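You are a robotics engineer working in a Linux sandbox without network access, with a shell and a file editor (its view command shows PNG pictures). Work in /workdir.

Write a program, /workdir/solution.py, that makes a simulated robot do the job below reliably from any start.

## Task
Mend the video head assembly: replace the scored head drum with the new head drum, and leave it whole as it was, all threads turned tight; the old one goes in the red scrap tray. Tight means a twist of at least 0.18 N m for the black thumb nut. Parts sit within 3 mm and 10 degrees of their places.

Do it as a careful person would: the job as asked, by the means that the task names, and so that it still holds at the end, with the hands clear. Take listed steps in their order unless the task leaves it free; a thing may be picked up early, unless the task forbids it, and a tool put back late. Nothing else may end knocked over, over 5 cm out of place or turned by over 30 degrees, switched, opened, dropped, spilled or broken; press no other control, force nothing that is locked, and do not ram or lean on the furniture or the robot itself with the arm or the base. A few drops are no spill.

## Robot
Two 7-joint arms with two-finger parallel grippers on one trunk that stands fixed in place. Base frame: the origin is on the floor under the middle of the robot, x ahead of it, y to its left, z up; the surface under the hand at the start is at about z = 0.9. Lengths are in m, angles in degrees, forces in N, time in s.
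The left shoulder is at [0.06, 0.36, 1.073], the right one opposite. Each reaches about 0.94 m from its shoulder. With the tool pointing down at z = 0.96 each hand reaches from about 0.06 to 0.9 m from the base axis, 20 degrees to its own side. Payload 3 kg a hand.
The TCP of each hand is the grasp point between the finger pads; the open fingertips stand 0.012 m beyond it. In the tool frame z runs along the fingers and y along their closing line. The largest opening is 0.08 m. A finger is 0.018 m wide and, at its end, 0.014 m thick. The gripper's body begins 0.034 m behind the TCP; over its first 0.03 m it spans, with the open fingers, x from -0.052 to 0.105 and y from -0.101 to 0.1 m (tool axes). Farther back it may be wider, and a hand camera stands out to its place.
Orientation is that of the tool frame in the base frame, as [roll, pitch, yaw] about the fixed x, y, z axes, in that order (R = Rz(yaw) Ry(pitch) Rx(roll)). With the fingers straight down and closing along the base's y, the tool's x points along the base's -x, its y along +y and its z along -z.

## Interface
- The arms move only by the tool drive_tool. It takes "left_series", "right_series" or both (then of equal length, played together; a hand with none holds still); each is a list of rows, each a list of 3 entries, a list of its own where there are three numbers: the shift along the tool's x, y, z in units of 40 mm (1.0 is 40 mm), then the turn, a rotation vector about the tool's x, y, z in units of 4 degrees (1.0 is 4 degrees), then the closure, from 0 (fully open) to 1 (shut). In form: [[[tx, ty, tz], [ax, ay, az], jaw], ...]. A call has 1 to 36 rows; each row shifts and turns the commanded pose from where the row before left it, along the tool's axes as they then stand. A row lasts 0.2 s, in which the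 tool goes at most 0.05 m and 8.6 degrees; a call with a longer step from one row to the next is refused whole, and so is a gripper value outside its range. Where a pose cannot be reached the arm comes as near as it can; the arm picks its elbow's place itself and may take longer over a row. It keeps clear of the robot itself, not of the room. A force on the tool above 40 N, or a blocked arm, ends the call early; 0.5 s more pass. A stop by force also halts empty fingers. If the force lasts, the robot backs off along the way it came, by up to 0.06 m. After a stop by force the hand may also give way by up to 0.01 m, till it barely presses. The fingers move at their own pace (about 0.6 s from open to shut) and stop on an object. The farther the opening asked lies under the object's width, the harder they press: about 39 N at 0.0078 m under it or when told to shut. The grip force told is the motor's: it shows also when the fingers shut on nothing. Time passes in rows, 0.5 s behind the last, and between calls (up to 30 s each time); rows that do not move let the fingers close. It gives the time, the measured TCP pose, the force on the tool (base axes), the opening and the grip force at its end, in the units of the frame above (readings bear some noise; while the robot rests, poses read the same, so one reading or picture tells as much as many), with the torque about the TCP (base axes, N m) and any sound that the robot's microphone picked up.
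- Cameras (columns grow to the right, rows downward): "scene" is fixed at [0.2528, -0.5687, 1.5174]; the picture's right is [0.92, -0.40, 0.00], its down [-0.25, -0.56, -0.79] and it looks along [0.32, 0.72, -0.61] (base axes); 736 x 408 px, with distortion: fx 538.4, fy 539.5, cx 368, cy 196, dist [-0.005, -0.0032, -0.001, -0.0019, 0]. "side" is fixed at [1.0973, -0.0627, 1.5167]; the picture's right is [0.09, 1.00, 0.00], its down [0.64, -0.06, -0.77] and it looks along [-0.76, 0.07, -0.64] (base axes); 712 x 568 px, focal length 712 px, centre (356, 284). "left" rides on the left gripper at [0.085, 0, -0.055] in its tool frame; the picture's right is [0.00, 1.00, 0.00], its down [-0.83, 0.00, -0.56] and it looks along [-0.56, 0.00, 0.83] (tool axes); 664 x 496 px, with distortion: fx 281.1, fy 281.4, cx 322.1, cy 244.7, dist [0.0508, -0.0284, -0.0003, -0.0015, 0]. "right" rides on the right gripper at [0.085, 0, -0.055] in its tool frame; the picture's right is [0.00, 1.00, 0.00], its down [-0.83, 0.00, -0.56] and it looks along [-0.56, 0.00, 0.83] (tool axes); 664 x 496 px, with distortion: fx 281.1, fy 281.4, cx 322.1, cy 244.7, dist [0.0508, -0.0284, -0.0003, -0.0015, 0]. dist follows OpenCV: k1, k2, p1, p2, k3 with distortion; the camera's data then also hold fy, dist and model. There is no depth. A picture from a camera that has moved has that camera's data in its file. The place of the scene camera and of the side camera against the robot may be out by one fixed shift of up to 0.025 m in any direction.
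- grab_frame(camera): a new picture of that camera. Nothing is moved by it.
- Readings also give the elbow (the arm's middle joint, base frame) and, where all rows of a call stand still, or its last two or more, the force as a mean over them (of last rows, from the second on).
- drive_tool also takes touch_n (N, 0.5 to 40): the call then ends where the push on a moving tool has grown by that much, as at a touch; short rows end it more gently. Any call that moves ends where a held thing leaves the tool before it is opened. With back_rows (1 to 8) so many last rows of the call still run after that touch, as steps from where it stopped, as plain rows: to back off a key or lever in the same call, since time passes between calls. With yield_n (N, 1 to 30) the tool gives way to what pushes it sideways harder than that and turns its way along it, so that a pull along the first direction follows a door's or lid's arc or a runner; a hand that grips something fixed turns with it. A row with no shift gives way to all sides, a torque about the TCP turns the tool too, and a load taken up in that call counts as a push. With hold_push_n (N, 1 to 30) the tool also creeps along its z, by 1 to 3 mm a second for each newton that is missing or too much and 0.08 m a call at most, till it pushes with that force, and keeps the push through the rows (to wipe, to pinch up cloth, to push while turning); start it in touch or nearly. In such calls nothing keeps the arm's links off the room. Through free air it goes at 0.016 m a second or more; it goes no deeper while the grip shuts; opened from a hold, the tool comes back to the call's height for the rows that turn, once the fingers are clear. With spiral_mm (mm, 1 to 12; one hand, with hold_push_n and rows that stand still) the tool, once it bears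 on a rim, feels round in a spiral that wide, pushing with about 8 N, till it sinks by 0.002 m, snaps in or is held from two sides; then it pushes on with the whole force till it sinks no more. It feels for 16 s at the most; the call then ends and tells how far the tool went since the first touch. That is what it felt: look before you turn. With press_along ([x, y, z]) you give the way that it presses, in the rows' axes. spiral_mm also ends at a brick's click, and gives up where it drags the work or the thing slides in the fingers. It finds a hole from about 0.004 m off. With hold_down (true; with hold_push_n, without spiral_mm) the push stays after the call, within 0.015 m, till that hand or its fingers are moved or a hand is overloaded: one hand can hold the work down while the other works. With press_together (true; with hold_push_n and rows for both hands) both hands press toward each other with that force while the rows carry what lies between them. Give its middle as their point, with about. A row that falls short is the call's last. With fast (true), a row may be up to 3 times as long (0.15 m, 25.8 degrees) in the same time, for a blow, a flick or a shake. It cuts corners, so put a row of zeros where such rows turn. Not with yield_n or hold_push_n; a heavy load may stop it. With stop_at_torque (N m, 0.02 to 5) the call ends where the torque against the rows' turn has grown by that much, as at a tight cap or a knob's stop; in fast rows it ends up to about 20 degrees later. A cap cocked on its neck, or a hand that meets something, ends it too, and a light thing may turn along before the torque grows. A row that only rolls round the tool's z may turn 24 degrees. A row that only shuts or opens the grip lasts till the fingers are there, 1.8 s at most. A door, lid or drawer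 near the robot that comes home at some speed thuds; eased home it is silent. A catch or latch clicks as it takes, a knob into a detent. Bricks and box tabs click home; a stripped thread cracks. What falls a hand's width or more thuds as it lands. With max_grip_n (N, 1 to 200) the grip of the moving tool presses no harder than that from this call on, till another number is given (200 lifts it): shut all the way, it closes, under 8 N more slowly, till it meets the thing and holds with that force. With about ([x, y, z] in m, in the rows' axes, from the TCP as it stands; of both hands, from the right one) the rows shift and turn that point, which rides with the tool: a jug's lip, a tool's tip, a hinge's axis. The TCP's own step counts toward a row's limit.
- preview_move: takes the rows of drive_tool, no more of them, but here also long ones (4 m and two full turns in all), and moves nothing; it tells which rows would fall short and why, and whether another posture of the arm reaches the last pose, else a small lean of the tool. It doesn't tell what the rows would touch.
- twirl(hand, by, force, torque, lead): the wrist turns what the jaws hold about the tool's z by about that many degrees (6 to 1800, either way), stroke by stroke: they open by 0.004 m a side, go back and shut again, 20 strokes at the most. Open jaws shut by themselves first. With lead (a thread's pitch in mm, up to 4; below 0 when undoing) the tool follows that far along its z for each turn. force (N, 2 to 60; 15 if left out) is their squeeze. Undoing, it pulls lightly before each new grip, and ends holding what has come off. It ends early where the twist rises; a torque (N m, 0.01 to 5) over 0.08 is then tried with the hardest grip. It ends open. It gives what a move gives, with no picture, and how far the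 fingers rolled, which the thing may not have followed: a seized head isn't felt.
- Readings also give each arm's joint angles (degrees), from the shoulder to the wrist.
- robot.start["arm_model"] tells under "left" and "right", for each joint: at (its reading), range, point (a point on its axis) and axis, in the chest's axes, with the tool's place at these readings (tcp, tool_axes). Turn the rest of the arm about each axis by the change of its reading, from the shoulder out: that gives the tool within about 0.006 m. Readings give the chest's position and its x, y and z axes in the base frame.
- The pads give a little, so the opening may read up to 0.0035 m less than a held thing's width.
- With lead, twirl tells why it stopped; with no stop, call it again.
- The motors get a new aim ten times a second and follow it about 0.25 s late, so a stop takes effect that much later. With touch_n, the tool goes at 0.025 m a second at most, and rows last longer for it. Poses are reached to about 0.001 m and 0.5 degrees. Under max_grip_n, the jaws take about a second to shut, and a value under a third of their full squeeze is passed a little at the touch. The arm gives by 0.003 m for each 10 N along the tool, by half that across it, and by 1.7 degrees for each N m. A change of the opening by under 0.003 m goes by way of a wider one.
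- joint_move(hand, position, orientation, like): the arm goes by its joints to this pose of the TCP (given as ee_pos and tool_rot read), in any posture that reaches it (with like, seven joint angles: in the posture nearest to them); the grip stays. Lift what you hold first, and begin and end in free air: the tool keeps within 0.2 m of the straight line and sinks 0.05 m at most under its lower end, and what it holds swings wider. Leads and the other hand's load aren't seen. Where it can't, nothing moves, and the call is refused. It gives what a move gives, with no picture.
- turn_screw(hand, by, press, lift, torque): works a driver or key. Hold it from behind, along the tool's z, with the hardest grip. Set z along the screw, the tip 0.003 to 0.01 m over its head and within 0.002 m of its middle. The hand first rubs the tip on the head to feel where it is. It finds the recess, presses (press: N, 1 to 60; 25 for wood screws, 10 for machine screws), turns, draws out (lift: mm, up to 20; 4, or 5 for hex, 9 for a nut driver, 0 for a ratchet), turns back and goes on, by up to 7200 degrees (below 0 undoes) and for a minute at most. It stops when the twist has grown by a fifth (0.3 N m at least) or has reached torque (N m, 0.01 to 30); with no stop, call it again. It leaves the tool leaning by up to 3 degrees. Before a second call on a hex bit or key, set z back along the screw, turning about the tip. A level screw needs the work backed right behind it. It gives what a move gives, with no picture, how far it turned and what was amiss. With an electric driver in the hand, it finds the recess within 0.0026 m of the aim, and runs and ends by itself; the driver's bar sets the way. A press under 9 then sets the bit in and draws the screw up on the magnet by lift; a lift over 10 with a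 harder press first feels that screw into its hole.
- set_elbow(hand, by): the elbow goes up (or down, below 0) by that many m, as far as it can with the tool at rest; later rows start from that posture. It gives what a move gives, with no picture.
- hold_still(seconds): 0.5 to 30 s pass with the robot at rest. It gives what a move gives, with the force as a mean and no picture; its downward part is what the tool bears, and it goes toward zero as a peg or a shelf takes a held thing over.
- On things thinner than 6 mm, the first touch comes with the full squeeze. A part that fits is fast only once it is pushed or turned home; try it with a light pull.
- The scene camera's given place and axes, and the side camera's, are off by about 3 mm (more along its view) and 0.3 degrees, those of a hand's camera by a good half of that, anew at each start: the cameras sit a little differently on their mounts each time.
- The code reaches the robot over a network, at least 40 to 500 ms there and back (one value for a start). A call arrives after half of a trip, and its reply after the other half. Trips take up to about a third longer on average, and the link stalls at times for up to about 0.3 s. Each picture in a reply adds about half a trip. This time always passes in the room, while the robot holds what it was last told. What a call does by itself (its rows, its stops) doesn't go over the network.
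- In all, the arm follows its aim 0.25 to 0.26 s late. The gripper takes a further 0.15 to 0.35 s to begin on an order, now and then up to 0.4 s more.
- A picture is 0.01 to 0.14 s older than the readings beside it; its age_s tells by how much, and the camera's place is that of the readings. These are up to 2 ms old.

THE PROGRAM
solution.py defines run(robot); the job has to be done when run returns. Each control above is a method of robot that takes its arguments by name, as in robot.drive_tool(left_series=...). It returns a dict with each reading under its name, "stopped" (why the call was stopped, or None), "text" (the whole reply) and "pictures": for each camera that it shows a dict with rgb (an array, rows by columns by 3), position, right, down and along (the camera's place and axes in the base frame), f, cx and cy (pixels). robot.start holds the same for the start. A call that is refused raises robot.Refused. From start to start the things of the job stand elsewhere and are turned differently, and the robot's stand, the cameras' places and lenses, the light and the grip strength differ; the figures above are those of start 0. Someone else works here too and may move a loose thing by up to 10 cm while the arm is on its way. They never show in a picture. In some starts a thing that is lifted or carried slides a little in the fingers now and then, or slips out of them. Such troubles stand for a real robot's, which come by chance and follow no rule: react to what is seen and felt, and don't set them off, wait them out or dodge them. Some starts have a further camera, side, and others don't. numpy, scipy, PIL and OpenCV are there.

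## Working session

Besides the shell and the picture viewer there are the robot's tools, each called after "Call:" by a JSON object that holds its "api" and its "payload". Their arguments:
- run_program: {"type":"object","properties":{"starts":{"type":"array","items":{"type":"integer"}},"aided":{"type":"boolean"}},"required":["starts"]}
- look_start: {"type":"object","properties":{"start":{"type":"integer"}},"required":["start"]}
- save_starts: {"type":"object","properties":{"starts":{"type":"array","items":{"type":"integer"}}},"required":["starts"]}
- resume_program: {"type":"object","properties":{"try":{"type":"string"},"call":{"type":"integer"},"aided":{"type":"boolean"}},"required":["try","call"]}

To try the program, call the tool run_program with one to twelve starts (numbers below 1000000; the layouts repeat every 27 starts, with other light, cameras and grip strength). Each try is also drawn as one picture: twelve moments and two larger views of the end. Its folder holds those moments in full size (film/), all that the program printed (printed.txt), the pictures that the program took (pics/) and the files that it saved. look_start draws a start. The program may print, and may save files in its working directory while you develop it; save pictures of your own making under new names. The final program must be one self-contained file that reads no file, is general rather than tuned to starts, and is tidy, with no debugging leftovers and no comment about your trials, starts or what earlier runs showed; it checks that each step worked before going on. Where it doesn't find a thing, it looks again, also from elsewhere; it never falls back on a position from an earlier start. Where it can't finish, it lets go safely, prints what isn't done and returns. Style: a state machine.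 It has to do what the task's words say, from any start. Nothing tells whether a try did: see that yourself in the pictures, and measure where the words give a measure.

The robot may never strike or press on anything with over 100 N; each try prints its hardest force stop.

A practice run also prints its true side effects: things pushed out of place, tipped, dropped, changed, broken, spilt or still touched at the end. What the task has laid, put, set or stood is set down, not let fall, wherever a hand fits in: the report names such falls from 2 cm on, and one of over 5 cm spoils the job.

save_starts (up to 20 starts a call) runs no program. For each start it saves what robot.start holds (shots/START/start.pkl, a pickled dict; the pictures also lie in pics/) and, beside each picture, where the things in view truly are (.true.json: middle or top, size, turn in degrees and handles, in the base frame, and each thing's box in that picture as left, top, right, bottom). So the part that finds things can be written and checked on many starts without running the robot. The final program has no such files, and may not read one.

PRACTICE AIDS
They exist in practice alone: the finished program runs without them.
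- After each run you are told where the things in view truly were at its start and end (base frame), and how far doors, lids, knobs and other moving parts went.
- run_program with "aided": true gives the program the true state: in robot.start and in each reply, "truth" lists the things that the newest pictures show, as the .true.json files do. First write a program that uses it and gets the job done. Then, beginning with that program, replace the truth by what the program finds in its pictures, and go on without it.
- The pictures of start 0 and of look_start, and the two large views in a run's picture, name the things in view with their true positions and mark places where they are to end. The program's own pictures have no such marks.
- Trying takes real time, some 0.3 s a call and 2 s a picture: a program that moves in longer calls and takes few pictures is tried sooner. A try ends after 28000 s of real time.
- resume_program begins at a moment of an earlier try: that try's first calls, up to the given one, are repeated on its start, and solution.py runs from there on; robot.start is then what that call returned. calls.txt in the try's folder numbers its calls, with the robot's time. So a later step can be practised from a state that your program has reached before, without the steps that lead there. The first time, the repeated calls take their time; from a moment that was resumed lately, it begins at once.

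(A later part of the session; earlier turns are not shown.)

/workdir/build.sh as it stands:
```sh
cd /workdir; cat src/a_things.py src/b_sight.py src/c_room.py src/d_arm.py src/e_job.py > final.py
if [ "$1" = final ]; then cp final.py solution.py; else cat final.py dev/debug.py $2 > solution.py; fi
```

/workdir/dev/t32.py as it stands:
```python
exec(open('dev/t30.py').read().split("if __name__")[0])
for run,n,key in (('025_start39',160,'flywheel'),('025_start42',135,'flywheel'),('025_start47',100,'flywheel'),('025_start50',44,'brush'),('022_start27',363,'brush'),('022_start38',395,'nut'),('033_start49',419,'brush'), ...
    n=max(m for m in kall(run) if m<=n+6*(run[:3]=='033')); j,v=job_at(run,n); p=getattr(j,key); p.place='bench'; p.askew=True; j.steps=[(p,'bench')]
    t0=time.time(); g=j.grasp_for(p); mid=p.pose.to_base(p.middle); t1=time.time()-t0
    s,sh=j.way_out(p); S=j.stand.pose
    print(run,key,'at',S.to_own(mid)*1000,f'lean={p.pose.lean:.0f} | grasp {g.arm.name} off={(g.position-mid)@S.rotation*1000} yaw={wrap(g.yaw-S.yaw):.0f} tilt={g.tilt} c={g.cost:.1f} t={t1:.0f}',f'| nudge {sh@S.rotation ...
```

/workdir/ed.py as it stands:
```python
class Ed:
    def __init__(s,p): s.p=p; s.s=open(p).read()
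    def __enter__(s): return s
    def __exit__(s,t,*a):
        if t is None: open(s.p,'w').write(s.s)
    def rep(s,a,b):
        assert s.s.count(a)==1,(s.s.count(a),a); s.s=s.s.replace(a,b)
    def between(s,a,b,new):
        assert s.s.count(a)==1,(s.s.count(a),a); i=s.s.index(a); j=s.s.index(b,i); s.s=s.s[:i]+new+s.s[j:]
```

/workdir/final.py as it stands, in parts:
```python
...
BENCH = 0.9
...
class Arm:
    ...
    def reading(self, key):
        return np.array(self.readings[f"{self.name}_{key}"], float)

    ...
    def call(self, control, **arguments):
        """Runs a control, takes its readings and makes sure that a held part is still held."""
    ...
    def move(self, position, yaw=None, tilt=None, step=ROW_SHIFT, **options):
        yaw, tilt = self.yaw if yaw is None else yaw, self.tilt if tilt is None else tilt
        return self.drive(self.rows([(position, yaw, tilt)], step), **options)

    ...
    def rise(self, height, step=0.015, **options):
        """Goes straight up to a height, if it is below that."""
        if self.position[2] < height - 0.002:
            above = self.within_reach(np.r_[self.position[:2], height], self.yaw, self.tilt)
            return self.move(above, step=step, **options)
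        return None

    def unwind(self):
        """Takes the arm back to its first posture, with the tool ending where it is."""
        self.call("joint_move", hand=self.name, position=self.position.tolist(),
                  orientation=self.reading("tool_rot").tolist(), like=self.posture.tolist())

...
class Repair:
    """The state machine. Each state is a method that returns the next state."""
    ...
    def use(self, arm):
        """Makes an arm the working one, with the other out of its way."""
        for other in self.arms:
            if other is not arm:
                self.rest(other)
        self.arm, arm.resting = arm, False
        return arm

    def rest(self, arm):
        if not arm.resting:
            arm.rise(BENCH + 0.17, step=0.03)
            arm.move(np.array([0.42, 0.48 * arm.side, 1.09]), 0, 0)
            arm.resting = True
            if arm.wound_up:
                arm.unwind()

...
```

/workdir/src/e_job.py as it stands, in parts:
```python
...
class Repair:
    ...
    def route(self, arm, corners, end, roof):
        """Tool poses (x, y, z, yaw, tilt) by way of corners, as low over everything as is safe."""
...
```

```bash
cd /workdir; sed -i "s/('033_start27',44,'brush'))/('033_start27',44,'brush'),('035_start71',384,'brush'),('035_start71',398,'brush'),('035_start71',470,'brush'))/" dev/t32.py; python3 dev/t32.py; cp final.py /tmp/new_final.py; cat src_v3/[a-e]_*.py > final.py; echo OLD; python3 dev/t32.py | cut -c1-200; cp /tmp/new_final.py final.py
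```

```text
025_start39 flywheel at [-25.2  62.6  17. ] lean=42 | grasp left off=[ 0.2  6.  11.1] yaw=-92 tilt=10 c=2.8 t=2 | nudge [-7.2 44.4  0. ] yaw=-96 tilt=0 c=0.3 t=0
025_start42 flywheel at [-36.6   9.9  39.3] lean=89 | grasp left off=[-11.8  10.4   2.4] yaw=138 tilt=-40 c=12.1 t=1 | nudge [-14.1  42.7   0. ] yaw=-102 tilt=0 c=5.0 t=0
025_start47 flywheel at [-15.9  77.   11.7] lean=12 | grasp left off=[ 4.3  9.6 10. ] yaw=-114 tilt=0 c=8.2 t=2 | nudge [32.7 30.9  0. ] yaw=-107 tilt=-15 c=2.7 t=0
025_start50 brush at [86.9 21.3 12.8] lean=88 | grasp right off=[ 1.1  0.  15.9] yaw=1 tilt=-45 c=8.9 t=2 | nudge [ -1.4 -45.    0. ] yaw=163 tilt=15 c=2.1 t=0
022_start27 brush at [-1.  86.7 10.5] lean=0 | grasp left off=[-6.1  9.2  5.1] yaw=-56 tilt=5 c=4.3 t=2 | nudge [ 3.9 44.8  0. ] yaw=-110 tilt=0 c=1.2 t=1
022_start38 nut at [-77.8 -65.8  11.8] lean=90 | grasp left off=[-0.1 -0.1  2. ] yaw=37 tilt=5 c=3.4 t=2 | nudge [-22.  -39.3   0. ] yaw=31 tilt=0 c=0.3 t=1
033_start49 brush at [-80.4 -18.5  10.5] lean=0 | grasp left off=[-14.4   2.5   6.4] yaw=-10 tilt=25 c=5.4 t=2 | nudge [-42.6 -14.4   0. ] yaw=64 tilt=30 c=3.4 t=1
033_start27 brush at [  4.7 128.1  65.3] lean=0 | grasp right off=[0. 0. 0.] yaw=167 tilt=0 c=0.9 t=1 | nudge [-44.8   3.9   0. ] yaw=70 tilt=0 c=0.0 t=0
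035_start71 brush at [-192.6   39.8   10.5] lean=0 | grasp left off=[  6.6 -11.1   6.4] yaw=-60 tilt=-30 c=12.8 t=1 | nudge [ -2.6 -44.9   0. ] yaw=102 tilt=30 c=3.4 t=0
035_start71 brush at [-223.8   25.3   10.5] lean=0 | grasp left off=[-0.6  5.7 14.9] yaw=96 tilt=20 c=7.4 t=1 | nudge [ 20.2 -40.2   0. ] yaw=-78 tilt=0 c=1.7 t=0
035_start71 brush at [-284.9   15.    10.5] lean=0 | grasp left off=[ 10.  -10.6   6.4] yaw=133 tilt=25 c=5.7 t=1 | nudge [  9.  -44.1   0. ] yaw=87 tilt=30 c=3.5 t=0
OLD
025_start39 flywheel at [-25.2  62.6  17. ] lean=42 | grasp left off=[ 0.2  6.  11.1] yaw=-92 tilt=10 c=2.8 t=2 | nudge [-16.4  36.5   0. ] yaw=-96 tilt=0 c=0.3 t=1
025_start42 flywheel at [-36.6   9.9  39.3] lean=89 | grasp left off=[-11.8  10.4   2.4] yaw=138 tilt=-40 c=12.1 t=1 | nudge [-12.5  38.    0. ] yaw=-102 tilt=0 c=4.6 t=0
025_start47 flywheel at [-15.9  77.   11.7] lean=12 | grasp left off=[ 4.3  9.6 10. ] yaw=-114 tilt=0 c=8.2 t=1 | nudge [21.  34.1  0. ] yaw=-107 tilt=-15 c=2.7 t=0
025_start50 brush at [86.9 21.3 12.8] lean=88 | grasp right off=[ 1.1  0.  15.9] yaw=1 tilt=-45 c=8.9 t=1 | nudge [-9.1 38.9  0. ] yaw=-122 tilt=0 c=2.0 t=0
022_start27 brush at [-1.  86.7 10.5] lean=0 | grasp left off=[-5.1  9.7  5.1] yaw=-62 tilt=5 c=3.5 t=1 | nudge [ 3.5 39.8  0. ] yaw=-125 tilt=0 c=1.2 t=1
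022_start38 nut at [-77.8 -65.8  11.8] lean=90 | grasp left off=[-0.1 -0.1  2. ] yaw=37 tilt=5 c=3.4 t=1 | nudge [-34.4 -20.5   0. ] yaw=31 tilt=0 c=0.3 t=1
033_start49 brush at [-80.4 -18.5  10.5] lean=0 | grasp left off=[-14.6  -0.6   6.4] yaw=2 tilt=25 c=3.8 t=2 | nudge [-37.9 -12.8   0. ] yaw=64 tilt=30 c=3.4 t=1
033_start27 brush at [  4.7 128.1  65.3] lean=0 | grasp right off=[0. 0. 0.] yaw=167 tilt=0 c=0.9 t=1 | nudge [ 3.5 39.8  0. ] yaw=70 tilt=0 c=0.0 t=0
035_start71 brush at [-192.6   39.8   10.5] lean=0 | grasp left off=[  6.6 -11.1   6.4] yaw=-60 tilt=-30 c=12.8 t=1 | nudge [-35.7 -18.    0. ] yaw=102 tilt=30 c=4.2 t=0
035_start71 brush at [-223.8   25.3   10.5] lean=0 | grasp left off=[-0.6  5.7 14.9] yaw=96 tilt=20 c=7.4 t=1 | nudge [-39.2  -8.1   0. ] yaw=-78 tilt=0 c=3.0 t=0
035_start71 brush at [-284.9   15.    10.5] lean=0 | grasp left off=[  7.6 -12.5   6.4] yaw=121 tilt=25 c=3.0 t=1 | nudge [-35.8 -17.9   0. ] yaw=-78 tilt=0 c=3.4 t=0
```

```bash
cd /workdir; cat > dev/x_unwind.py <<'E'

def run(robot):
    j=Repair(robot)
    for arm in j.arms:
        j.use(arm)
        for like,p in (([-150,-50,103,86,49,83,-26],[0.68,0.62,1.08]),([-118,-10,132,110,8,63,-175],[0.62,0.2,1.1]),([150,-30,-130,86,-30,83,60],[0.62,0.3,1.1])):
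            j.use(arm)
            try:
                arm.call('joint_move',hand=arm.name,position=[p[0],p[1]*arm.side,p[2]],orientation=[180,0,180 if like[6]>-100 else 10],like=like)
            except robot.Refused as e: print('refused',e); continue
            print(arm.name,'wound',arm.reading('joint angles'),arm.wound_up)
            try: j.rest(arm)
            except robot.Refused as e: print('refused',e)
            print('  rested',arm.reading('joint angles'),arm.position,round(arm.yaw),arm.readings['time_s'],arm.readings['stopped'])
E
cat final.py dev/x_unwind.py > solution.py
```

```text
(no output)
```

Call:
{"api": "run_program", "payload": {"starts": [56], "aided": true}}

```text
start 56: the program ran to its end; ended at 62 s after 15 calls; force stops 0; side effects: none; picture: runs/036_start56/film.png
truly, at the start (base frame, m): video head stand middle [0.688, -0.065, 0.946], turned -111.0 degrees; new head drum middle [0.838, 0.062, 0.908], turned -62.0 degrees; brass flywheel disc middle [0.687, -0.068, 0.972], turned -111.0 degrees; black thumb nut middle [0.687, -0.068, 0.985], turned -111.0 degrees; orange brush arm middle [0.698, -0.041, 0.991], turned -111.0 degrees; scored head drum middle [0.687, -0.068, 0.958], turned -111.0 degrees; red scrap tray top [0.72, -0.241, 0.904], turned -83.0 degrees; red scrap tray middle [0.72, -0.241, 0.912], turned -83.0 degrees; lens cloth middle [0.723, -0.422, 0.9]; rechargeable cell middle [0.913, 0.14, 0.93], turned -90.0 degrees; rechargeable cell middle [0.913, 0.19, 0.93], turned -90.0 degrees; rechargeable cell middle [0.913, 0.24, 0.93], turned -90.0 degrees; cell tester test key middle [0.917, 0.04, 0.921], slid to -0.0 (shut 0.0, open 0.002); cell block middle [0.93, 0.19, 0.912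], turned -90.0 degrees; rechargeable cell middle [0.947, 0.19, 0.93], turned -90.0 degrees; media drawer middle [0.779, 0.18, 0.775], slid to 0.0 (shut 0.0, open 0.36)
truly, at the end (base frame, m): video head stand middle [0.688, -0.065, 0.946], turned -111.0 degrees; new head drum middle [0.838, 0.062, 0.908], turned -62.0 degrees; brass flywheel disc middle [0.687, -0.068, 0.972], turned -111.0 degrees; black thumb nut middle [0.687, -0.068, 0.985], turned -111.0 degrees; orange brush arm middle [0.698, -0.041, 0.991], turned -111.0 degrees; scored head drum middle [0.687, -0.068, 0.958], turned -111.0 degrees; red scrap tray top [0.72, -0.241, 0.904], turned -83.0 degrees; lens cloth middle [0.723, -0.422, 0.9]; red scrap tray middle [0.72, -0.241, 0.912], turned -83.0 degrees
truly, parts that move: cell tester test key slides from 0 (shut) to 2 (open) mm: -0 at the start, -0 to -0 on the way, -0 at the end; media drawer slides from 0 (shut) to 360 (open) mm: 0 at the start, 0 to 0 on the way, 0 at the end; tape drawer slides from 0 (shut) to 360 (open) mm: 0 at the start, 0 to 0 on the way, 0 at the end; soldering station temperature knob turns from -120 (shut) to 120 (open) degrees: -120 at the start, -120 to -120 on the way, -120 at the end
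left wound [-151.4  -46.7  104.9   84.3   45.1   83.5  -47.1] True
  rested [-84.1 -56.5  53.1 143.   42.5  81.4 -55.2] [0.4217 0.4789 1.0894] 0 10.3 None
left wound [-109.9   -8.4  123.1  108.1    7.6   67.3 -159.2] True
  rested [-25.3 -31.1   6.3 146.    3.4  64.9 -21.6] [0.4201 0.4797 1.0911] 0 24.3 None
left wound [105.9 -34.9 -85.7 110.3 -35.7  75.9  31.2] True
  rested [ 52.3 -62.  -54.8 142.5 -46.6  86.1  22.4] [0.4195 0.4785 1.089 ] 0 31.3 None
right wound [-151.   -46.8  104.4   84.6   45.5   83.3  -47.2] True
  rested [-84.3 -56.4  52.9 142.9  42.2  81.7 -55.3] [ 0.4202 -0.4805  1.0903] 0 38.9 None
right wound [-112.    -8.   125.5  108.1    7.    67.4 -179.2] True
  rested [-29.7 -31.4  10.  146.3   6.3  64.7 -23.1] [ 0.4201 -0.4795  1.0887] -1 54.4 None
right wound [105.9 -34.8 -85.6 110.3 -36.   75.8  31.2] True
  rested [ 52.2 -61.7 -54.9 142.4 -46.3  85.9  22.1] [ 0.4196 -0.4795  1.0892] 0 61.7 None
```

```bash
cd /workdir; cat > /tmp/e.py <<'E'
from ed import Ed
with Ed('src/e_job.py') as e:
    e.between('''        if not arm.resting:
''','''    def route(self''','''        if not arm.resting:
            wound_up = arm.wound_up
            arm.rise(BENCH + 0.17, step=0.03)
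            arm.move(np.array([0.42, 0.48 * arm.side, 1.09]), 0, 0)
            arm.resting = True
            if wound_up:
                arm.unwind()

''')
E
PYTHONPATH=. python3 /tmp/e.py; sh build.sh debug; cat final.py dev/x_unwind.py > solution.py
```

```text
(no output)
```

Call:
{"api": "run_program", "payload": {"starts": [56], "aided": true}}

```text
start 56: the program ran to its end; ended at 75 s after 19 calls; force stops 0; side effects: none; picture: runs/037_start56/film.png
truly, at the start (base frame, m): video head stand middle [0.688, -0.065, 0.946], turned -111.0 degrees; new head drum middle [0.838, 0.062, 0.908], turned -62.0 degrees; brass flywheel disc middle [0.687, -0.068, 0.972], turned -111.0 degrees; black thumb nut middle [0.687, -0.068, 0.985], turned -111.0 degrees; orange brush arm middle [0.698, -0.041, 0.991], turned -111.0 degrees; scored head drum middle [0.687, -0.068, 0.958], turned -111.0 degrees; red scrap tray top [0.72, -0.241, 0.904], turned -83.0 degrees; red scrap tray middle [0.72, -0.241, 0.912], turned -83.0 degrees; lens cloth middle [0.723, -0.422, 0.9]; rechargeable cell middle [0.913, 0.14, 0.93], turned -90.0 degrees; rechargeable cell middle [0.913, 0.19, 0.93], turned -90.0 degrees; rechargeable cell middle [0.913, 0.24, 0.93], turned -90.0 degrees; cell tester test key middle [0.917, 0.04, 0.921], slid to -0.0 (shut 0.0, open 0.002); cell block middle [0.93, 0.19, 0.912], turned -90.0 degrees; rechargeable cell middle [0.947, 0.19, 0.93], turned -90.0 degrees; media drawer middle [0.779, 0.18, 0.775], slid to 0.0 (shut 0.0, open 0.36)
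truly, at the end (base frame, m): video head stand middle [0.688, -0.065, 0.946], turned -111.0 degrees; new head drum middle [0.838, 0.062, 0.908], turned -62.0 degrees; brass flywheel disc middle [0.687, -0.068, 0.972], turned -111.0 degrees; black thumb nut middle [0.687, -0.068, 0.985], turned -111.0 degrees; orange brush arm middle [0.698, -0.041, 0.991], turned -111.0 degrees; scored head drum middle [0.687, -0.068, 0.958], turned -111.0 degrees; red scrap tray top [0.72, -0.241, 0.904], turned -83.0 degrees; lens cloth middle [0.723, -0.422, 0.9]; red scrap tray middle [0.72, -0.241, 0.912], turned -83.0 degrees
truly, parts that move: cell tester test key slides from 0 (shut) to 2 (open) mm: -0 at the start, -0 to -0 on the way, -0 at the end; media drawer slides from 0 (shut) to 360 (open) mm: 0 at the start, 0 to 0 on the way, 0 at the end; tape drawer slides from 0 (shut) to 360 (open) mm: 0 at the start, 0 to 0 on the way, 0 at the end; soldering station temperature knob turns from -120 (shut) to 120 (open) degrees: -120 at the start, -120 to -120 on the way, -120 at the end
left wound [-151.4  -46.7  104.9   84.3   45.1   83.5  -47.1] True
  rested [-27.6 -31.2   8.6 146.3   4.7  64.1 -22.1] [0.4215 0.4793 1.0892] 0 13.0 None
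left wound [-109.3   -8.8  122.4  107.9    7.8   67.6 -159.6] True
  rested [-27.9 -31.5   8.5 146.4   5.1  64.8 -22.6] [0.4187 0.4792 1.0895] 0 27.8 None
left wound [105.8 -35.  -85.4 110.4 -36.2  75.9  31.3] True
  rested [-27.6 -31.5   8.4 146.5   5.   64.9 -22.3] [0.4185 0.4782 1.0891] 0 38.2 None
right wound [-150.9  -47.   104.3   84.6   45.5   83.3  -47.2] True
  rested [-29.5 -31.3   9.9 146.1   6.   64.6 -23.7] [ 0.4213 -0.4806  1.0902] 0 48.4 None
right wound [-111.5   -8.2  125.   108.     7.    67.5 -178.8] True
  rested [-29.4 -30.7   9.7 145.9   6.   64.6 -23.5] [ 0.422  -0.4807  1.0889] 0 64.1 None
right wound [105.8 -34.7 -85.6 110.3 -35.9  75.8  31.1] True
  rested [-29.4 -31.5  10.  146.4   5.8  64.6 -23.5] [ 0.42   -0.4793  1.0893] 0 74.7 None
```

```bash
cd /workdir; sh build.sh debug
```

```text
(no output)
```

Call:
{"api": "run_program", "payload": {"starts": [75,76,77,78,79,80,81,82,83,84,85,86], "aided": true}}

```text
start 75: the program ran to its end; ended at 774 s after 243 calls; force stops 0; side effects: none; picture: runs/038_start75/film.png
truly, at the start (base frame, m): video head stand middle [0.682, 0.102, 0.946], turned -79.0 degrees; new head drum middle [0.741, 0.249, 0.908], turned -3.0 degrees; brass flywheel disc middle [0.682, 0.099, 0.972], turned -79.0 degrees; black thumb nut middle [0.682, 0.099, 0.985], turned -79.0 degrees; orange brush arm middle [0.677, 0.127, 0.991], turned -79.0 degrees; scored head drum middle [0.682, 0.099, 0.958], turned -79.0 degrees; red scrap tray top [0.743, -0.106, 0.904], turned -83.0 degrees; red scrap tray middle [0.743, -0.106, 0.912], turned -83.0 degrees; lens cloth middle [0.673, -0.272, 0.9]; polarising filter middle [0.87, -0.08, 0.903], turned 0.0 degrees; lens cap middle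 [0.9, 0.03, 0.984], turned 0.0 degrees; cleaning sponge middle [0.88, -0.2, 0.914], turned -90.0 degrees; camera lens middle [0.9, 0.03, 0.937], turned 0.0 degrees
truly, at the end (base frame, m): video head stand middle [0.682, 0.102, 0.946], turned -79.0 degrees; new head drum middle [0.682, 0.098, 0.958], turned -79.0 degrees; brass flywheel disc middle [0.682, 0.099, 0.972], turned -168.0 degrees; black thumb nut middle [0.682, 0.099, 0.985], turned -77.0 degrees; orange brush arm middle [0.677, 0.127, 0.991], turned -79.0 degrees; scored head drum middle [0.744, -0.107, 0.912], turned -153.0 degrees; red scrap tray top [0.743, -0.106, 0.904], turned -83.0 degrees; lens cloth middle [0.673, -0.272, 0.9]
truly, parts that move: cell tester test key slides from 0 (shut) to 2 (open) mm: -0 at the start, -0 to -0 on the way, -0 at the end; media drawer slides from 0 (shut) to 360 (open) mm: 0 at the start, 0 to 0 on the way, 0 at the end; tape drawer slides from 0 (shut) to 360 (open) mm: 0 at the start, 0 to 0 on the way, 0 at the end
Trying again: the flywheel is not where it was
The thumb nut bears 0.30 N m.
Done: the new drum is in, the nut is tight and the scored drum lies in the tray.

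start 76: the program ran to its end; ended at 741 s after 225 calls; force stops 0; side effects: none; picture: runs/038_start76/film.png
truly, at the start (base frame, m): video head stand middle [0.678, 0.017, 0.946], turned -78.0 degrees; new head drum middle [0.562, 0.22, 0.908], turned 165.0 degrees; brass flywheel disc middle [0.679, 0.014, 0.972], turned -78.0 degrees; black thumb nut middle [0.679, 0.014, 0.985], turned -78.0 degrees; orange brush arm middle [0.673, 0.042, 0.991], turned -78.0 degrees; scored head drum middle [0.679, 0.014, 0.958], turned -78.0 degrees; red scrap tray top [0.627, -0.135, 0.904], turned -78.0 degrees; red scrap tray middle [0.627, -0.135, 0.912], turned -78.0 degrees; lens cloth middle [0.623, -0.322, 0.9]; rechargeable cell middle [0.813, 0.24, 0.93], turned -90.0 degrees; rechargeable cell middle [0.813, 0.29, 0.93], turned -90.0 degrees; rechargeable cell middle [0.813, 0.34, 0.93], turned -90.0 degrees; rechargeable cell middle [0.847, 0.29, 0.93], turned -90.0 degrees; rechargeable cell middle [0.847, 0.34, 0.93], turned -90.0 degrees; cell block middle [0.83, 0.29, 0.912], turned -90.0 degrees; cell tester test key middle [0.817, 0.14, 0.921], slid to -0.0 (shut 0.0, open 0.002)
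truly, at the end (base frame, m): video head stand middle [0.678, 0.016, 0.946], turned -79.0 degrees; new head drum middle [0.678, 0.013, 0.958], turned -79.0 degrees; brass flywheel disc middle [0.678, 0.013, 0.972], turned -86.0 degrees; black thumb nut middle [0.678, 0.013, 0.985], turned 28.0 degrees; orange brush arm middle [0.673, 0.041, 0.991], turned -80.0 degrees; scored head drum middle [0.628, -0.14, 0.912], turned -178.0 degrees; red scrap tray top [0.627, -0.135, 0.904], turned -78.0 degrees; lens cloth middle [0.623, -0.322, 0.9]; tape drawer middle [0.679, -0.35, 0.775], slid to 0.0 (shut 0.0, open 0.36); camera battery middle [0.82, 0.5, 0.936], turned -90.0 degrees; camera battery middle [0.82, 0.43, 0.936], turned -90.0 degrees; red scrap tray middle [0.627, -0.135, 0.912], turned -78.0 degrees; rechargeable cell middle [0.813, 0.34, 0.93], turned -90.0 degrees
truly, parts that move: cell tester test key slides from 0 (shut) to 2 (open) mm: -0 at the start, -0 to -0 on the way, -0 at the end; parcel scale tare button slides from 0 (shut) to 2 (open) mm: -0 at the start, -0 to -0 on the way, -0 at the end; tape drawer slides from 0 (shut) to 360 (open) mm: 0 at the start, 0 to 0 on the way, 0 at the end
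The thumb nut bears 0.31 N m.
Done: the new drum is in, the nut is tight and the scored drum lies in the tray.

start 77: the program ran to its end; ended at 663 s after 191 calls; force stops 0; side effects: none; picture: runs/038_start77/film.png
truly, at the start (base frame, m): video head stand middle [0.746, -0.124, 0.946], turned -88.0 degrees; new head drum middle [0.731, 0.022, 0.908], turned -150.0 degrees; brass flywheel disc middle [0.746, -0.127, 0.972], turned -88.0 degrees; black thumb nut middle [0.746, -0.127, 0.985], turned -88.0 degrees; orange brush arm middle [0.745, -0.098, 0.991], turned -88.0 degrees; scored head drum middle [0.746, -0.127, 0.958], turned -88.0 degrees; red scrap tray top [0.782, -0.274, 0.904], turned -81.0 degrees; lens cloth middle [0.773, -0.472, 0.9]; red scrap tray middle [0.782, -0.274, 0.912], turned -81.0 degrees
truly, at the end (base frame, m): video head stand middle [0.746, -0.124, 0.946], turned -88.0 degrees; new head drum middle [0.746, -0.127, 0.958], turned -88.0 degrees; brass flywheel disc middle [0.746, -0.127, 0.972], turned 174.0 degrees; black thumb nut middle [0.746, -0.127, 0.985], turned 40.0 degrees; orange brush arm middle [0.745, -0.098, 0.991], turned -89.0 degrees; scored head drum middle [0.784, -0.276, 0.912], turned -127.0 degrees; red scrap tray top [0.782, -0.274, 0.904], turned -81.0 degrees; lens cloth middle [0.773, -0.472, 0.9]
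truly, parts that move: cell tester test key slides from 0 (shut) to 2 (open) mm: -0 at the start, -0 to -0 on the way, -0 at the end; media drawer slides from 0 (shut) to 360 (open) mm: 0 at the start, 0 to 0 on the way, 0 at the end; parcel scale tare button slides from 0 (shut) to 2 (open) mm: -0 at the start, -0 to -0 on the way, -0 at the end; tape drawer slides from 0 (shut) to 360 (open) mm: 0 at the start, 0 to 0 on the way, 0 at the end
Trying again: the scrap tray has moved
Trying again: the flywheel has moved
The thumb nut bears 0.30 N m.
Done: the new drum is in, the nut is tight and the scored drum lies in the tray.

start 78: the program ran to its end; ended at 782 s after 239 calls; force stops 0; side effects: none; picture: runs/038_start78/film.png
truly, at the start (base frame, m): video head stand middle [0.756, -0.128, 0.946], turned -106.0 degrees; new head drum middle [0.733, 0.099, 0.908], turned -7.0 degrees; brass flywheel disc middle [0.755, -0.131, 0.972], turned -106.0 degrees; black thumb nut middle [0.755, -0.131, 0.985], turned -106.0 degrees; orange brush arm middle [0.763, -0.104, 0.991], turned -106.0 degrees; scored head drum middle [0.755, -0.131, 0.958], turned -106.0 degrees; red scrap tray top [0.752, -0.298, 0.904], turned -62.0 degrees; red scrap tray middle [0.752, -0.298, 0.912], turned -62.0 degrees; lens cloth middle [0.773, -0.472, 0.9]; rechargeable cell middle [0.963, 0.19, 0.93], turned -90.0 degrees; rechargeable cell middle [0.963, 0.14, 0.93], turned -90.0 degrees; camera battery middle [0.97, 0.28, 0.936], turned -90.0 degrees; rechargeable cell middle [0.963, 0.09, 0.93], turned -90.0 degrees; camera battery middle [0.97, 0.35, 0.936], turned -90.0 degrees; rechargeable cell middle [0.997, 0.19, 0.93], turned -90.0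 degrees; cell block middle [0.98, 0.14, 0.912], turned -90.0 degrees
truly, at the end (base frame, m): video head stand middle [0.756, -0.128, 0.946], turned -106.0 degrees; new head drum middle [0.755, -0.131, 0.958], turned -106.0 degrees; brass flywheel disc middle [0.756, -0.131, 0.972], turned -108.0 degrees; black thumb nut middle [0.755, -0.131, 0.985], turned -32.0 degrees; orange brush arm middle [0.763, -0.104, 0.991], turned -105.0 degrees; scored head drum middle [0.754, -0.298, 0.912], turned -137.0 degrees; red scrap tray top [0.752, -0.298, 0.904], turned -62.0 degrees; lens cloth middle [0.773, -0.472, 0.9]; red scrap tray middle [0.752, -0.298, 0.912], turned -62.0 degrees
truly, parts that move: cell tester test key slides from 0 (shut) to 2 (open) mm: -0 at the start, -0 to -0 on the way, -0 at the end; media drawer slides from 0 (shut) to 360 (open) mm: 0 at the start, 0 to 0 on the way, 0 at the end; parcel scale tare button slides from 0 (shut) to 2 (open) mm: -0 at the start, -0 to -0 on the way, -0 at the end; tape drawer slides from 0 (shut) to 360 (open) mm: 0 at the start, 0 to 0 on the way, 0 at the end
Trying again: the new drum needs another grasp
The thumb nut bears 0.29 N m.
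Trying again: the brush arm has moved
Trying again: the brush arm needs another grasp
Done: the new drum is in, the nut is tight and the scored drum lies in the tray.

start 79: the program ran to its end; ended at 682 s after 203 calls; force stops 0; side effects: none; picture: runs/038_start79/film.png
truly, at the start (base frame, m): video head stand middle [0.665, -0.072, 0.946], turned -57.0 degrees; new head drum middle [0.579, 0.072, 0.908], turned -40.0 degrees; brass flywheel disc middle [0.667, -0.075, 0.972], turned -57.0 degrees; black thumb nut middle [0.667, -0.075, 0.985], turned -57.0 degrees; orange brush arm middle [0.651, -0.051, 0.991], turned -57.0 degrees; scored head drum middle [0.667, -0.075, 0.958], turned -57.0 degrees; red scrap tray top [0.632, -0.241, 0.904], turned -64.0 degrees; red scrap tray middle [0.632, -0.241, 0.912], turned -64.0 degrees; lens cloth middle [0.623, -0.422, 0.9]; rechargeable cell middle [0.813, 0.14, 0.93], turned -90.0 degrees; rechargeable cell middle [0.813, 0.19, 0.93], turned -90.0 degrees; rechargeable cell middle [0.813, 0.24, 0.93], turned -90.0 degrees; cell tester test key middle [0.817, 0.04, 0.921], slid to -0.0 (shut 0.0, open 0.002); rechargeable cell middle [0.847, 0.19, 0.93], turned -90.0 degrees; cell block middle [0.83, 0.19, 0.912], turned -90.0 degrees; rechargeable cell middle [0.847, 0.24, 0.93], turned -90.0 degrees
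truly, at the end (base frame, m): video head stand middle [0.665, -0.072, 0.946], turned -57.0 degrees; new head drum middle [0.667, -0.075, 0.958], turned -57.0 degrees; brass flywheel disc middle [0.667, -0.075, 0.972], turned -55.0 degrees; black thumb nut middle [0.667, -0.075, 0.985], turned 0.0 degrees; orange brush arm middle [0.651, -0.051, 0.991], turned -57.0 degrees; scored head drum middle [0.633, -0.243, 0.912], turned -89.0 degrees; red scrap tray top [0.632, -0.241, 0.904], turned -64.0 degrees; lens cloth middle [0.623, -0.422, 0.9]; red scrap tray middle [0.632, -0.241, 0.912], turned -64.0 degrees; tape drawer middle [0.679, -0.45, 0.775], slid to 0.0 (shut 0.0, open 0.36)
truly, parts that move: cell tester test key slides from 0 (shut) to 2 (open) mm: -0 at the start, -0 to -0 on the way, -0 at the end; media drawer slides from 0 (shut) to 360 (open) mm: 0 at the start, 0 to 0 on the way, 0 at the end; parcel scale tare button slides from 0 (shut) to 2 (open) mm: -0 at the start, -0 to -0 on the way, -0 at the end; tape drawer slides from 0 (shut) to 360 (open) mm: 0 at the start, 0 to 0 on the way, 0 at the end
Trying again: the new drum has turned
The thumb nut bears 0.36 N m.
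Done: the new drum is in, the nut is tight and the scored drum lies in the tray.

start 80: the program ran to its end; ended at 725 s after 203 calls; force stops 0; side effects: none; picture: runs/038_start80/film.png
truly, at the start (base frame, m): video head stand middle [0.568, -0.086, 0.946], turned -83.0 degrees; new head drum middle [0.766, -0.101, 0.908], turned -82.0 degrees; brass flywheel disc middle [0.569, -0.089, 0.972], turned -83.0 degrees; black thumb nut middle [0.569, -0.089, 0.985], turned -83.0 degrees; orange brush arm middle [0.565, -0.061, 0.991], turned -83.0 degrees; scored head drum middle [0.569, -0.089, 0.958], turned -83.0 degrees; red scrap tray top [0.713, -0.262, 0.904], turned -92.0 degrees; lens cloth middle [0.623, -0.422, 0.9]; red scrap tray middle [0.713, -0.262, 0.912], turned -92.0 degrees; rechargeable cell middle [0.813, 0.14, 0.93], turned -90.0 degrees
truly, at the end (base frame, m): video head stand middle [0.568, -0.086, 0.946], turned -83.0 degrees; new head drum middle [0.569, -0.089, 0.958], turned -83.0 degrees; brass flywheel disc middle [0.569, -0.089, 0.972], turned -86.0 degrees; black thumb nut middle [0.569, -0.089, 0.985], turned 49.0 degrees; orange brush arm middle [0.565, -0.061, 0.991], turned -83.0 degrees; scored head drum middle [0.712, -0.263, 0.912], turned 133.0 degrees; red scrap tray top [0.713, -0.262, 0.904], turned -92.0 degrees; lens cloth middle [0.623, -0.422, 0.9]; tape drawer middle [0.679, -0.45, 0.775], slid to 0.0 (shut 0.0, open 0.36); red scrap tray middle [0.713, -0.262, 0.912], turned -92.0 degrees; camera battery middle [0.82, 0.4, 0.936], turned -90.0 degrees
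truly, parts that move: cell tester test key slides from 0 (shut) to 2 (open) mm: -0 at the start, -0 to -0 on the way, -0 at the end; parcel scale tare button slides from 0 (shut) to 2 (open) mm: -0 at the start, -0 to -0 on the way, -0 at the end; label printer power switch turns from -7 (shut) to 7 (open) degrees: -7 at the start, -7 to -7 on the way, -7 at the end; label printer print key slides from 0 (shut) to 2 (open) mm: -0 at the start, -0 to -0 on the way, -0 at the end; tape drawer slides from 0 (shut) to 360 (open) mm: 0 at the start, 0 to 0 on the way, 0 at the end
The thumb nut bears 0.27 N m.
Done: the new drum is in, the nut is tight and the scored drum lies in the tray.

start 81: the program ran to its end; ended at 720 s after 202 calls; force stops 0; side effects: none; picture: runs/038_start81/film.png
truly, at the start (base frame, m): video head stand middle [0.6, -0.017, 0.946], turned -115.0 degrees; new head drum middle [0.555, 0.146, 0.908], turned -53.0 degrees; brass flywheel disc middle [0.599, -0.02, 0.972], turned -115.0 degrees; black thumb nut middle [0.599, -0.02, 0.985], turned -115.0 degrees; orange brush arm middle [0.611, 0.006, 0.991], turned -115.0 degrees; scored head drum middle [0.599, -0.02, 0.958], turned -115.0 degrees; red scrap tray top [0.657, -0.21, 0.904], turned -96.0 degrees; red scrap tray middle [0.657, -0.21, 0.912], turned -96.0 degrees; lens cloth middle [0.623, -0.372, 0.9]; cleaning sponge middle [0.83, -0.3, 0.914], turned -90.0 degrees; polarising filter middle [0.82, -0.18, 0.903], turned 0.0 degrees; lens cap middle [0.85, -0.07, 0.984], turned 0.0 degrees; camera lens middle [0.85, -0.07, 0.937], turned 0.0 degrees; rechargeable cell middle [0.813, 0.19, 0.93], turned -90.0 degrees; rechargeable cell middle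 [0.813, 0.24, 0.93], turned -90.0 degrees; cell tester test key middle [0.817, 0.09, 0.921], slid to -0.0 (shut 0.0, open 0.002)
truly, at the end (base frame, m): video head stand middle [0.6, -0.017, 0.946], turned -115.0 degrees; new head drum middle [0.599, -0.02, 0.958], turned -115.0 degrees; brass flywheel disc middle [0.599, -0.02, 0.972], turned 146.0 degrees; black thumb nut middle [0.599, -0.02, 0.985], turned 7.0 degrees; orange brush arm middle [0.611, 0.006, 0.991], turned -115.0 degrees; scored head drum middle [0.656, -0.211, 0.912], turned -91.0 degrees; red scrap tray top [0.657, -0.21, 0.904], turned -96.0 degrees; lens cloth middle [0.623, -0.372, 0.9]; red scrap tray middle [0.657, -0.21, 0.912], turned -96.0 degrees; tape drawer middle [0.679, -0.4, 0.775], slid to 0.0 (shut 0.0, open 0.36); camera battery middle [0.82, 0.45, 0.936], turned -90.0 degrees; camera battery middle [0.82, 0.38, 0.936], turned -90.0 degrees
truly, parts that move: cell tester test key slides from 0 (shut) to 2 (open) mm: -0 at the start, -0 to -0 on the way, -0 at the end; parcel scale tare button slides from 0 (shut) to 2 (open) mm: -0 at the start, -0 to -0 on the way, -0 at the end; tape drawer slides from 0 (shut) to 360 (open) mm: 0 at the start, 0 to 0 on the way, 0 at the end
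Trying again: the new drum has turned
Trying again: the flywheel needs another approach
The thumb nut bears 0.28 N m.
Done: the new drum is in, the nut is tight and the scored drum lies in the tray.

start 82: the program ran to its end; ended at 661 s after 194 calls; force stops 0; side effects: none; picture: runs/038_start82/film.png
truly, at the start (base frame, m): video head stand middle [0.766, 0.114, 0.946], turned -103.0 degrees; new head drum middle [0.807, 0.243, 0.908], turned -16.0 degrees; brass flywheel disc middle [0.765, 0.111, 0.972], turned -103.0 degrees; black thumb nut middle [0.765, 0.111, 0.985], turned -103.0 degrees; orange brush arm middle [0.772, 0.139, 0.991], turned -103.0 degrees; scored head drum middle [0.765, 0.111, 0.958], turned -103.0 degrees; red scrap tray top [0.703, -0.059, 0.904], turned -86.0 degrees; red scrap tray middle [0.703, -0.059, 0.912], turned -86.0 degrees; lens cloth middle [0.723, -0.272, 0.9]
truly, at the end (base frame, m): video head stand middle [0.766, 0.114, 0.946], turned -103.0 degrees; new head drum middle [0.765, 0.111, 0.958], turned -103.0 degrees; brass flywheel disc middle [0.765, 0.111, 0.972], turned -96.0 degrees; black thumb nut middle [0.765, 0.111, 0.985], turned -138.0 degrees; orange brush arm middle [0.771, 0.139, 0.991], turned -103.0 degrees; scored head drum middle [0.702, -0.057, 0.912], turned -111.0 degrees; red scrap tray top [0.703, -0.059, 0.904], turned -86.0 degrees; lens cloth middle [0.723, -0.272, 0.9]
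truly, parts that move: cell tester test key slides from 0 (shut) to 2 (open) mm: -0 at the start, -0 to -0 on the way, -0 at the end; tape drawer slides from 0 (shut) to 360 (open) mm: 0 at the start, 0 to 0 on the way, 0 at the end; parcel scale tare button slides from 0 (shut) to 2 (open) mm: -0 at the start, -0 to -0 on the way, -0 at the end
The thumb nut bears 0.31 N m.
Done: the new drum is in, the nut is tight and the scored drum lies in the tray.

start 83: the program ran to its end; ended at 750 s after 221 calls; force stops 0; side effects: none; picture: runs/038_start83/film.png
truly, at the start (base frame, m): video head stand middle [0.688, -0.065, 0.946], turned -111.0 degrees; new head drum middle [0.838, 0.062, 0.908], turned -62.0 degrees; brass flywheel disc middle [0.687, -0.068, 0.972], turned -111.0 degrees; black thumb nut middle [0.687, -0.068, 0.985], turned -111.0 degrees; orange brush arm middle [0.698, -0.041, 0.991], turned -111.0 degrees; scored head drum middle [0.687, -0.068, 0.958], turned -111.0 degrees; red scrap tray top [0.72, -0.241, 0.904], turned -83.0 degrees; lens cloth middle [0.723, -0.422, 0.9]; red scrap tray middle [0.72, -0.241, 0.912], turned -83.0 degrees; rechargeable cell middle [0.913, 0.14, 0.93], turned -90.0 degrees; rechargeable cell middle [0.913, 0.19, 0.93], turned -90.0 degrees; rechargeable cell middle [0.913, 0.24, 0.93], turned -90.0 degrees
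truly, at the end (base frame, m): video head stand middle [0.688, -0.065, 0.946], turned -111.0 degrees; new head drum middle [0.688, -0.068, 0.958], turned -111.0 degrees; brass flywheel disc middle [0.688, -0.067, 0.972], turned 147.0 degrees; black thumb nut middle [0.687, -0.068, 0.985], turned -24.0 degrees; orange brush arm middle [0.698, -0.041, 0.991], turned -110.0 degrees; scored head drum middle [0.718, -0.239, 0.912], turned -68.0 degrees; red scrap tray top [0.72, -0.241, 0.904], turned -83.0 degrees; lens cloth middle [0.723, -0.422, 0.9]; red scrap tray middle [0.72, -0.241, 0.912], turned -83.0 degrees
truly, parts that move: media drawer slides from 0 (shut) to 360 (open) mm: 0 at the start, 0 to 0 on the way, 0 at the end; cell tester test key slides from 0 (shut) to 2 (open) mm: -0 at the start, -0 to -0 on the way, -0 at the end; parcel scale tare button slides from 0 (shut) to 2 (open) mm: -0 at the start, -0 to -0 on the way, -0 at the end
Trying again: the new drum needs another grasp
The thumb nut bears 0.40 N m.
Done: the new drum is in, the nut is tight and the scored drum lies in the tray.

start 84: the program ran to its end; ended at 782 s after 230 calls; force stops 0; side effects: none; picture: runs/038_start84/film.png
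truly, at the start (base frame, m): video head stand middle [0.637, -0.094, 0.946], turned -111.0 degrees; new head drum middle [0.79, -0.008, 0.908], turned 127.0 degrees; brass flywheel disc middle [0.636, -0.097, 0.972], turned -111.0 degrees; black thumb nut middle [0.636, -0.097, 0.985], turned -111.0 degrees; orange brush arm middle [0.646, -0.07, 0.991], turned -111.0 degrees; scored head drum middle [0.636, -0.097, 0.958], turned -111.0 degrees; red scrap tray top [0.783, -0.135, 0.904], turned -172.0 degrees; lens cloth middle [0.673, -0.472, 0.9]; rechargeable cell middle [0.863, 0.14, 0.93], turned -90.0 degrees; rechargeable cell middle [0.863, 0.19, 0.93], turned -90.0 degrees; rechargeable cell middle [0.863, 0.09, 0.93], turned -90.0 degrees; camera battery middle [0.87, 0.28, 0.936], turned -90.0 degrees; cell block middle [0.88, 0.14, 0.912], turned -90.0 degrees; rechargeable cell middle [0.897, 0.14, 0.93], turned -90.0 degrees; rechargeable cell middle [0.897, 0.19, 0.93], turned -90.0 degrees; cell tester test key middle [0.867, -0.01, 0.921], slid to -0.0 (shut 0.0, open 0.002)
truly, at the end (base frame, m): video head stand middle [0.637, -0.094, 0.946], turned -111.0 degrees; new head drum middle [0.635, -0.098, 0.958], turned -112.0 degrees; brass flywheel disc middle [0.635, -0.097, 0.972], turned -106.0 degrees; black thumb nut middle [0.636, -0.097, 0.985], turned -19.0 degrees; orange brush arm middle [0.646, -0.071, 0.991], turned -111.0 degrees; scored head drum middle [0.783, -0.137, 0.912], turned 103.0 degrees; red scrap tray top [0.783, -0.135, 0.904], turned -172.0 degrees; lens cloth middle [0.673, -0.472, 0.9]; tape drawer middle [0.729, -0.5, 0.775], slid to 0.0 (shut 0.0, open 0.36)
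truly, parts that move: cell tester test key slides from 0 (shut) to 2 (open) mm: -0 at the start, -0 to -0 on the way, -0 at the end; media drawer slides from 0 (shut) to 360 (open) mm: 0 at the start, 0 to 0 on the way, 0 at the end; parcel scale tare button slides from 0 (shut) to 2 (open) mm: -0 at the start, -0 to -0 on the way, -0 at the end; label printer power switch turns from -7 (shut) to 7 (open) degrees: -7 at the start, -7 to -7 on the way, -7 at the end; label printer print key slides from 0 (shut) to 2 (open) mm: -0 at the start, -0 to -0 on the way, -0 at the end; tape drawer slides from 0 (shut) to 360 (open) mm: 0 at the start, 0 to 0 on the way, 0 at the end
Trying again: the new drum needs another grasp
The thumb nut bears 0.28 N m.
Done: the new drum is in, the nut is tight and the scored drum lies in the tray.

start 85: the program ran to its end; ended at 895 s after 256 calls; force stops 0; side effects: none; picture: runs/038_start85/film.png
truly, at the start (base frame, m): video head stand middle [0.743, 0.063, 0.946], turned -84.0 degrees; new head drum middle [0.865, 0.064, 0.908], turned -138.0 degrees; brass flywheel disc middle [0.744, 0.06, 0.972], turned -84.0 degrees; black thumb nut middle [0.744, 0.06, 0.985], turned -84.0 degrees; orange brush arm middle [0.741, 0.088, 0.991], turned -84.0 degrees; scored head drum middle [0.744, 0.06, 0.958], turned -84.0 degrees; red scrap tray top [0.788, -0.108, 0.904], turned -96.0 degrees; red scrap tray middle [0.788, -0.108, 0.912], turned -96.0 degrees; lens cloth middle [0.773, -0.322, 0.9]
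truly, at the end (base frame, m): video head stand middle [0.743, 0.063, 0.946], turned -83.0 degrees; new head drum middle [0.743, 0.06, 0.958], turned -82.0 degrees; brass flywheel disc middle [0.743, 0.06, 0.972], turned -85.0 degrees; black thumb nut middle [0.744, 0.06, 0.985], turned 36.0 degrees; orange brush arm middle [0.74, 0.088, 0.991], turned -84.0 degrees; scored head drum middle [0.788, -0.11, 0.912], turned -140.0 degrees; red scrap tray top [0.789, -0.108, 0.904], turned -96.0 degrees; lens cloth middle [0.773, -0.322, 0.9]
truly, parts that move: cell tester test key slides from 0 (shut) to 2 (open) mm: -0 at the start, -0 to -0 on the way, -0 at the end; media drawer slides from 0 (shut) to 360 (open) mm: 0 at the start, 0 to 0 on the way, 0 at the end; tape drawer slides from 0 (shut) to 360 (open) mm: 0 at the start, 0 to 0 on the way, 0 at the end
Trying again: the flywheel slipped out of the fingers
Trying again: the scored drum needs another grasp
Trying again: the new drum has turned
Trying again: the new drum needs another grasp
The thumb nut bears 0.33 N m.
Done: the new drum is in, the nut is tight and the scored drum lies in the tray.

start 86: the program ran to its end; ended at 759 s after 238 calls; force stops 0; side effects: none; picture: runs/038_start86/film.png
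truly, at the start (base frame, m): video head stand middle [0.679, 0.196, 0.946], turned -94.0 degrees; new head drum middle [0.671, -0.009, 0.908], turned 36.0 degrees; brass flywheel disc middle [0.679, 0.193, 0.972], turned -94.0 degrees; black thumb nut middle [0.679, 0.193, 0.985], turned -94.0 degrees; orange brush arm middle [0.681, 0.221, 0.991], turned -94.0 degrees; scored head drum middle [0.679, 0.193, 0.958], turned -94.0 degrees; red scrap tray top [0.79, -0.059, 0.904], turned 70.0 degrees; lens cloth middle [0.723, -0.272, 0.9]; red scrap tray middle [0.79, -0.059, 0.912], turned 70.0 degrees
truly, at the end (base frame, m): video head stand middle [0.679, 0.196, 0.946], turned -94.0 degrees; new head drum middle [0.679, 0.193, 0.958], turned -95.0 degrees; brass flywheel disc middle [0.679, 0.193, 0.972], turned -91.0 degrees; black thumb nut middle [0.679, 0.193, 0.985], turned 51.0 degrees; orange brush arm middle [0.681, 0.221, 0.991], turned -94.0 degrees; scored head drum middle [0.788, -0.061, 0.912], turned 135.0 degrees; red scrap tray top [0.79, -0.059, 0.904], turned 70.0 degrees; lens cloth middle [0.723, -0.272, 0.9]
truly, parts that move: cell tester test key slides from 0 (shut) to 2 (open) mm: -0 at the start, -0 to -0 on the way, -0 at the end; media drawer slides from 0 (shut) to 360 (open) mm: 0 at the start, 0 to 0 on the way, 0 at the end; tape drawer slides from 0 (shut) to 360 (open) mm: 0 at the start, 0 to 0 on the way, 0 at the end; parcel scale tare button slides from 0 (shut) to 2 (open) mm: -0 at the start, -0 to -0 on the way, -0 at the end
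Trying again: the scored drum needs another grasp
Trying again: the new drum is not where it was
The thumb nut bears 0.26 N m.
Done: the new drum is in, the nut is tight and the scored drum lies in the tray.
```

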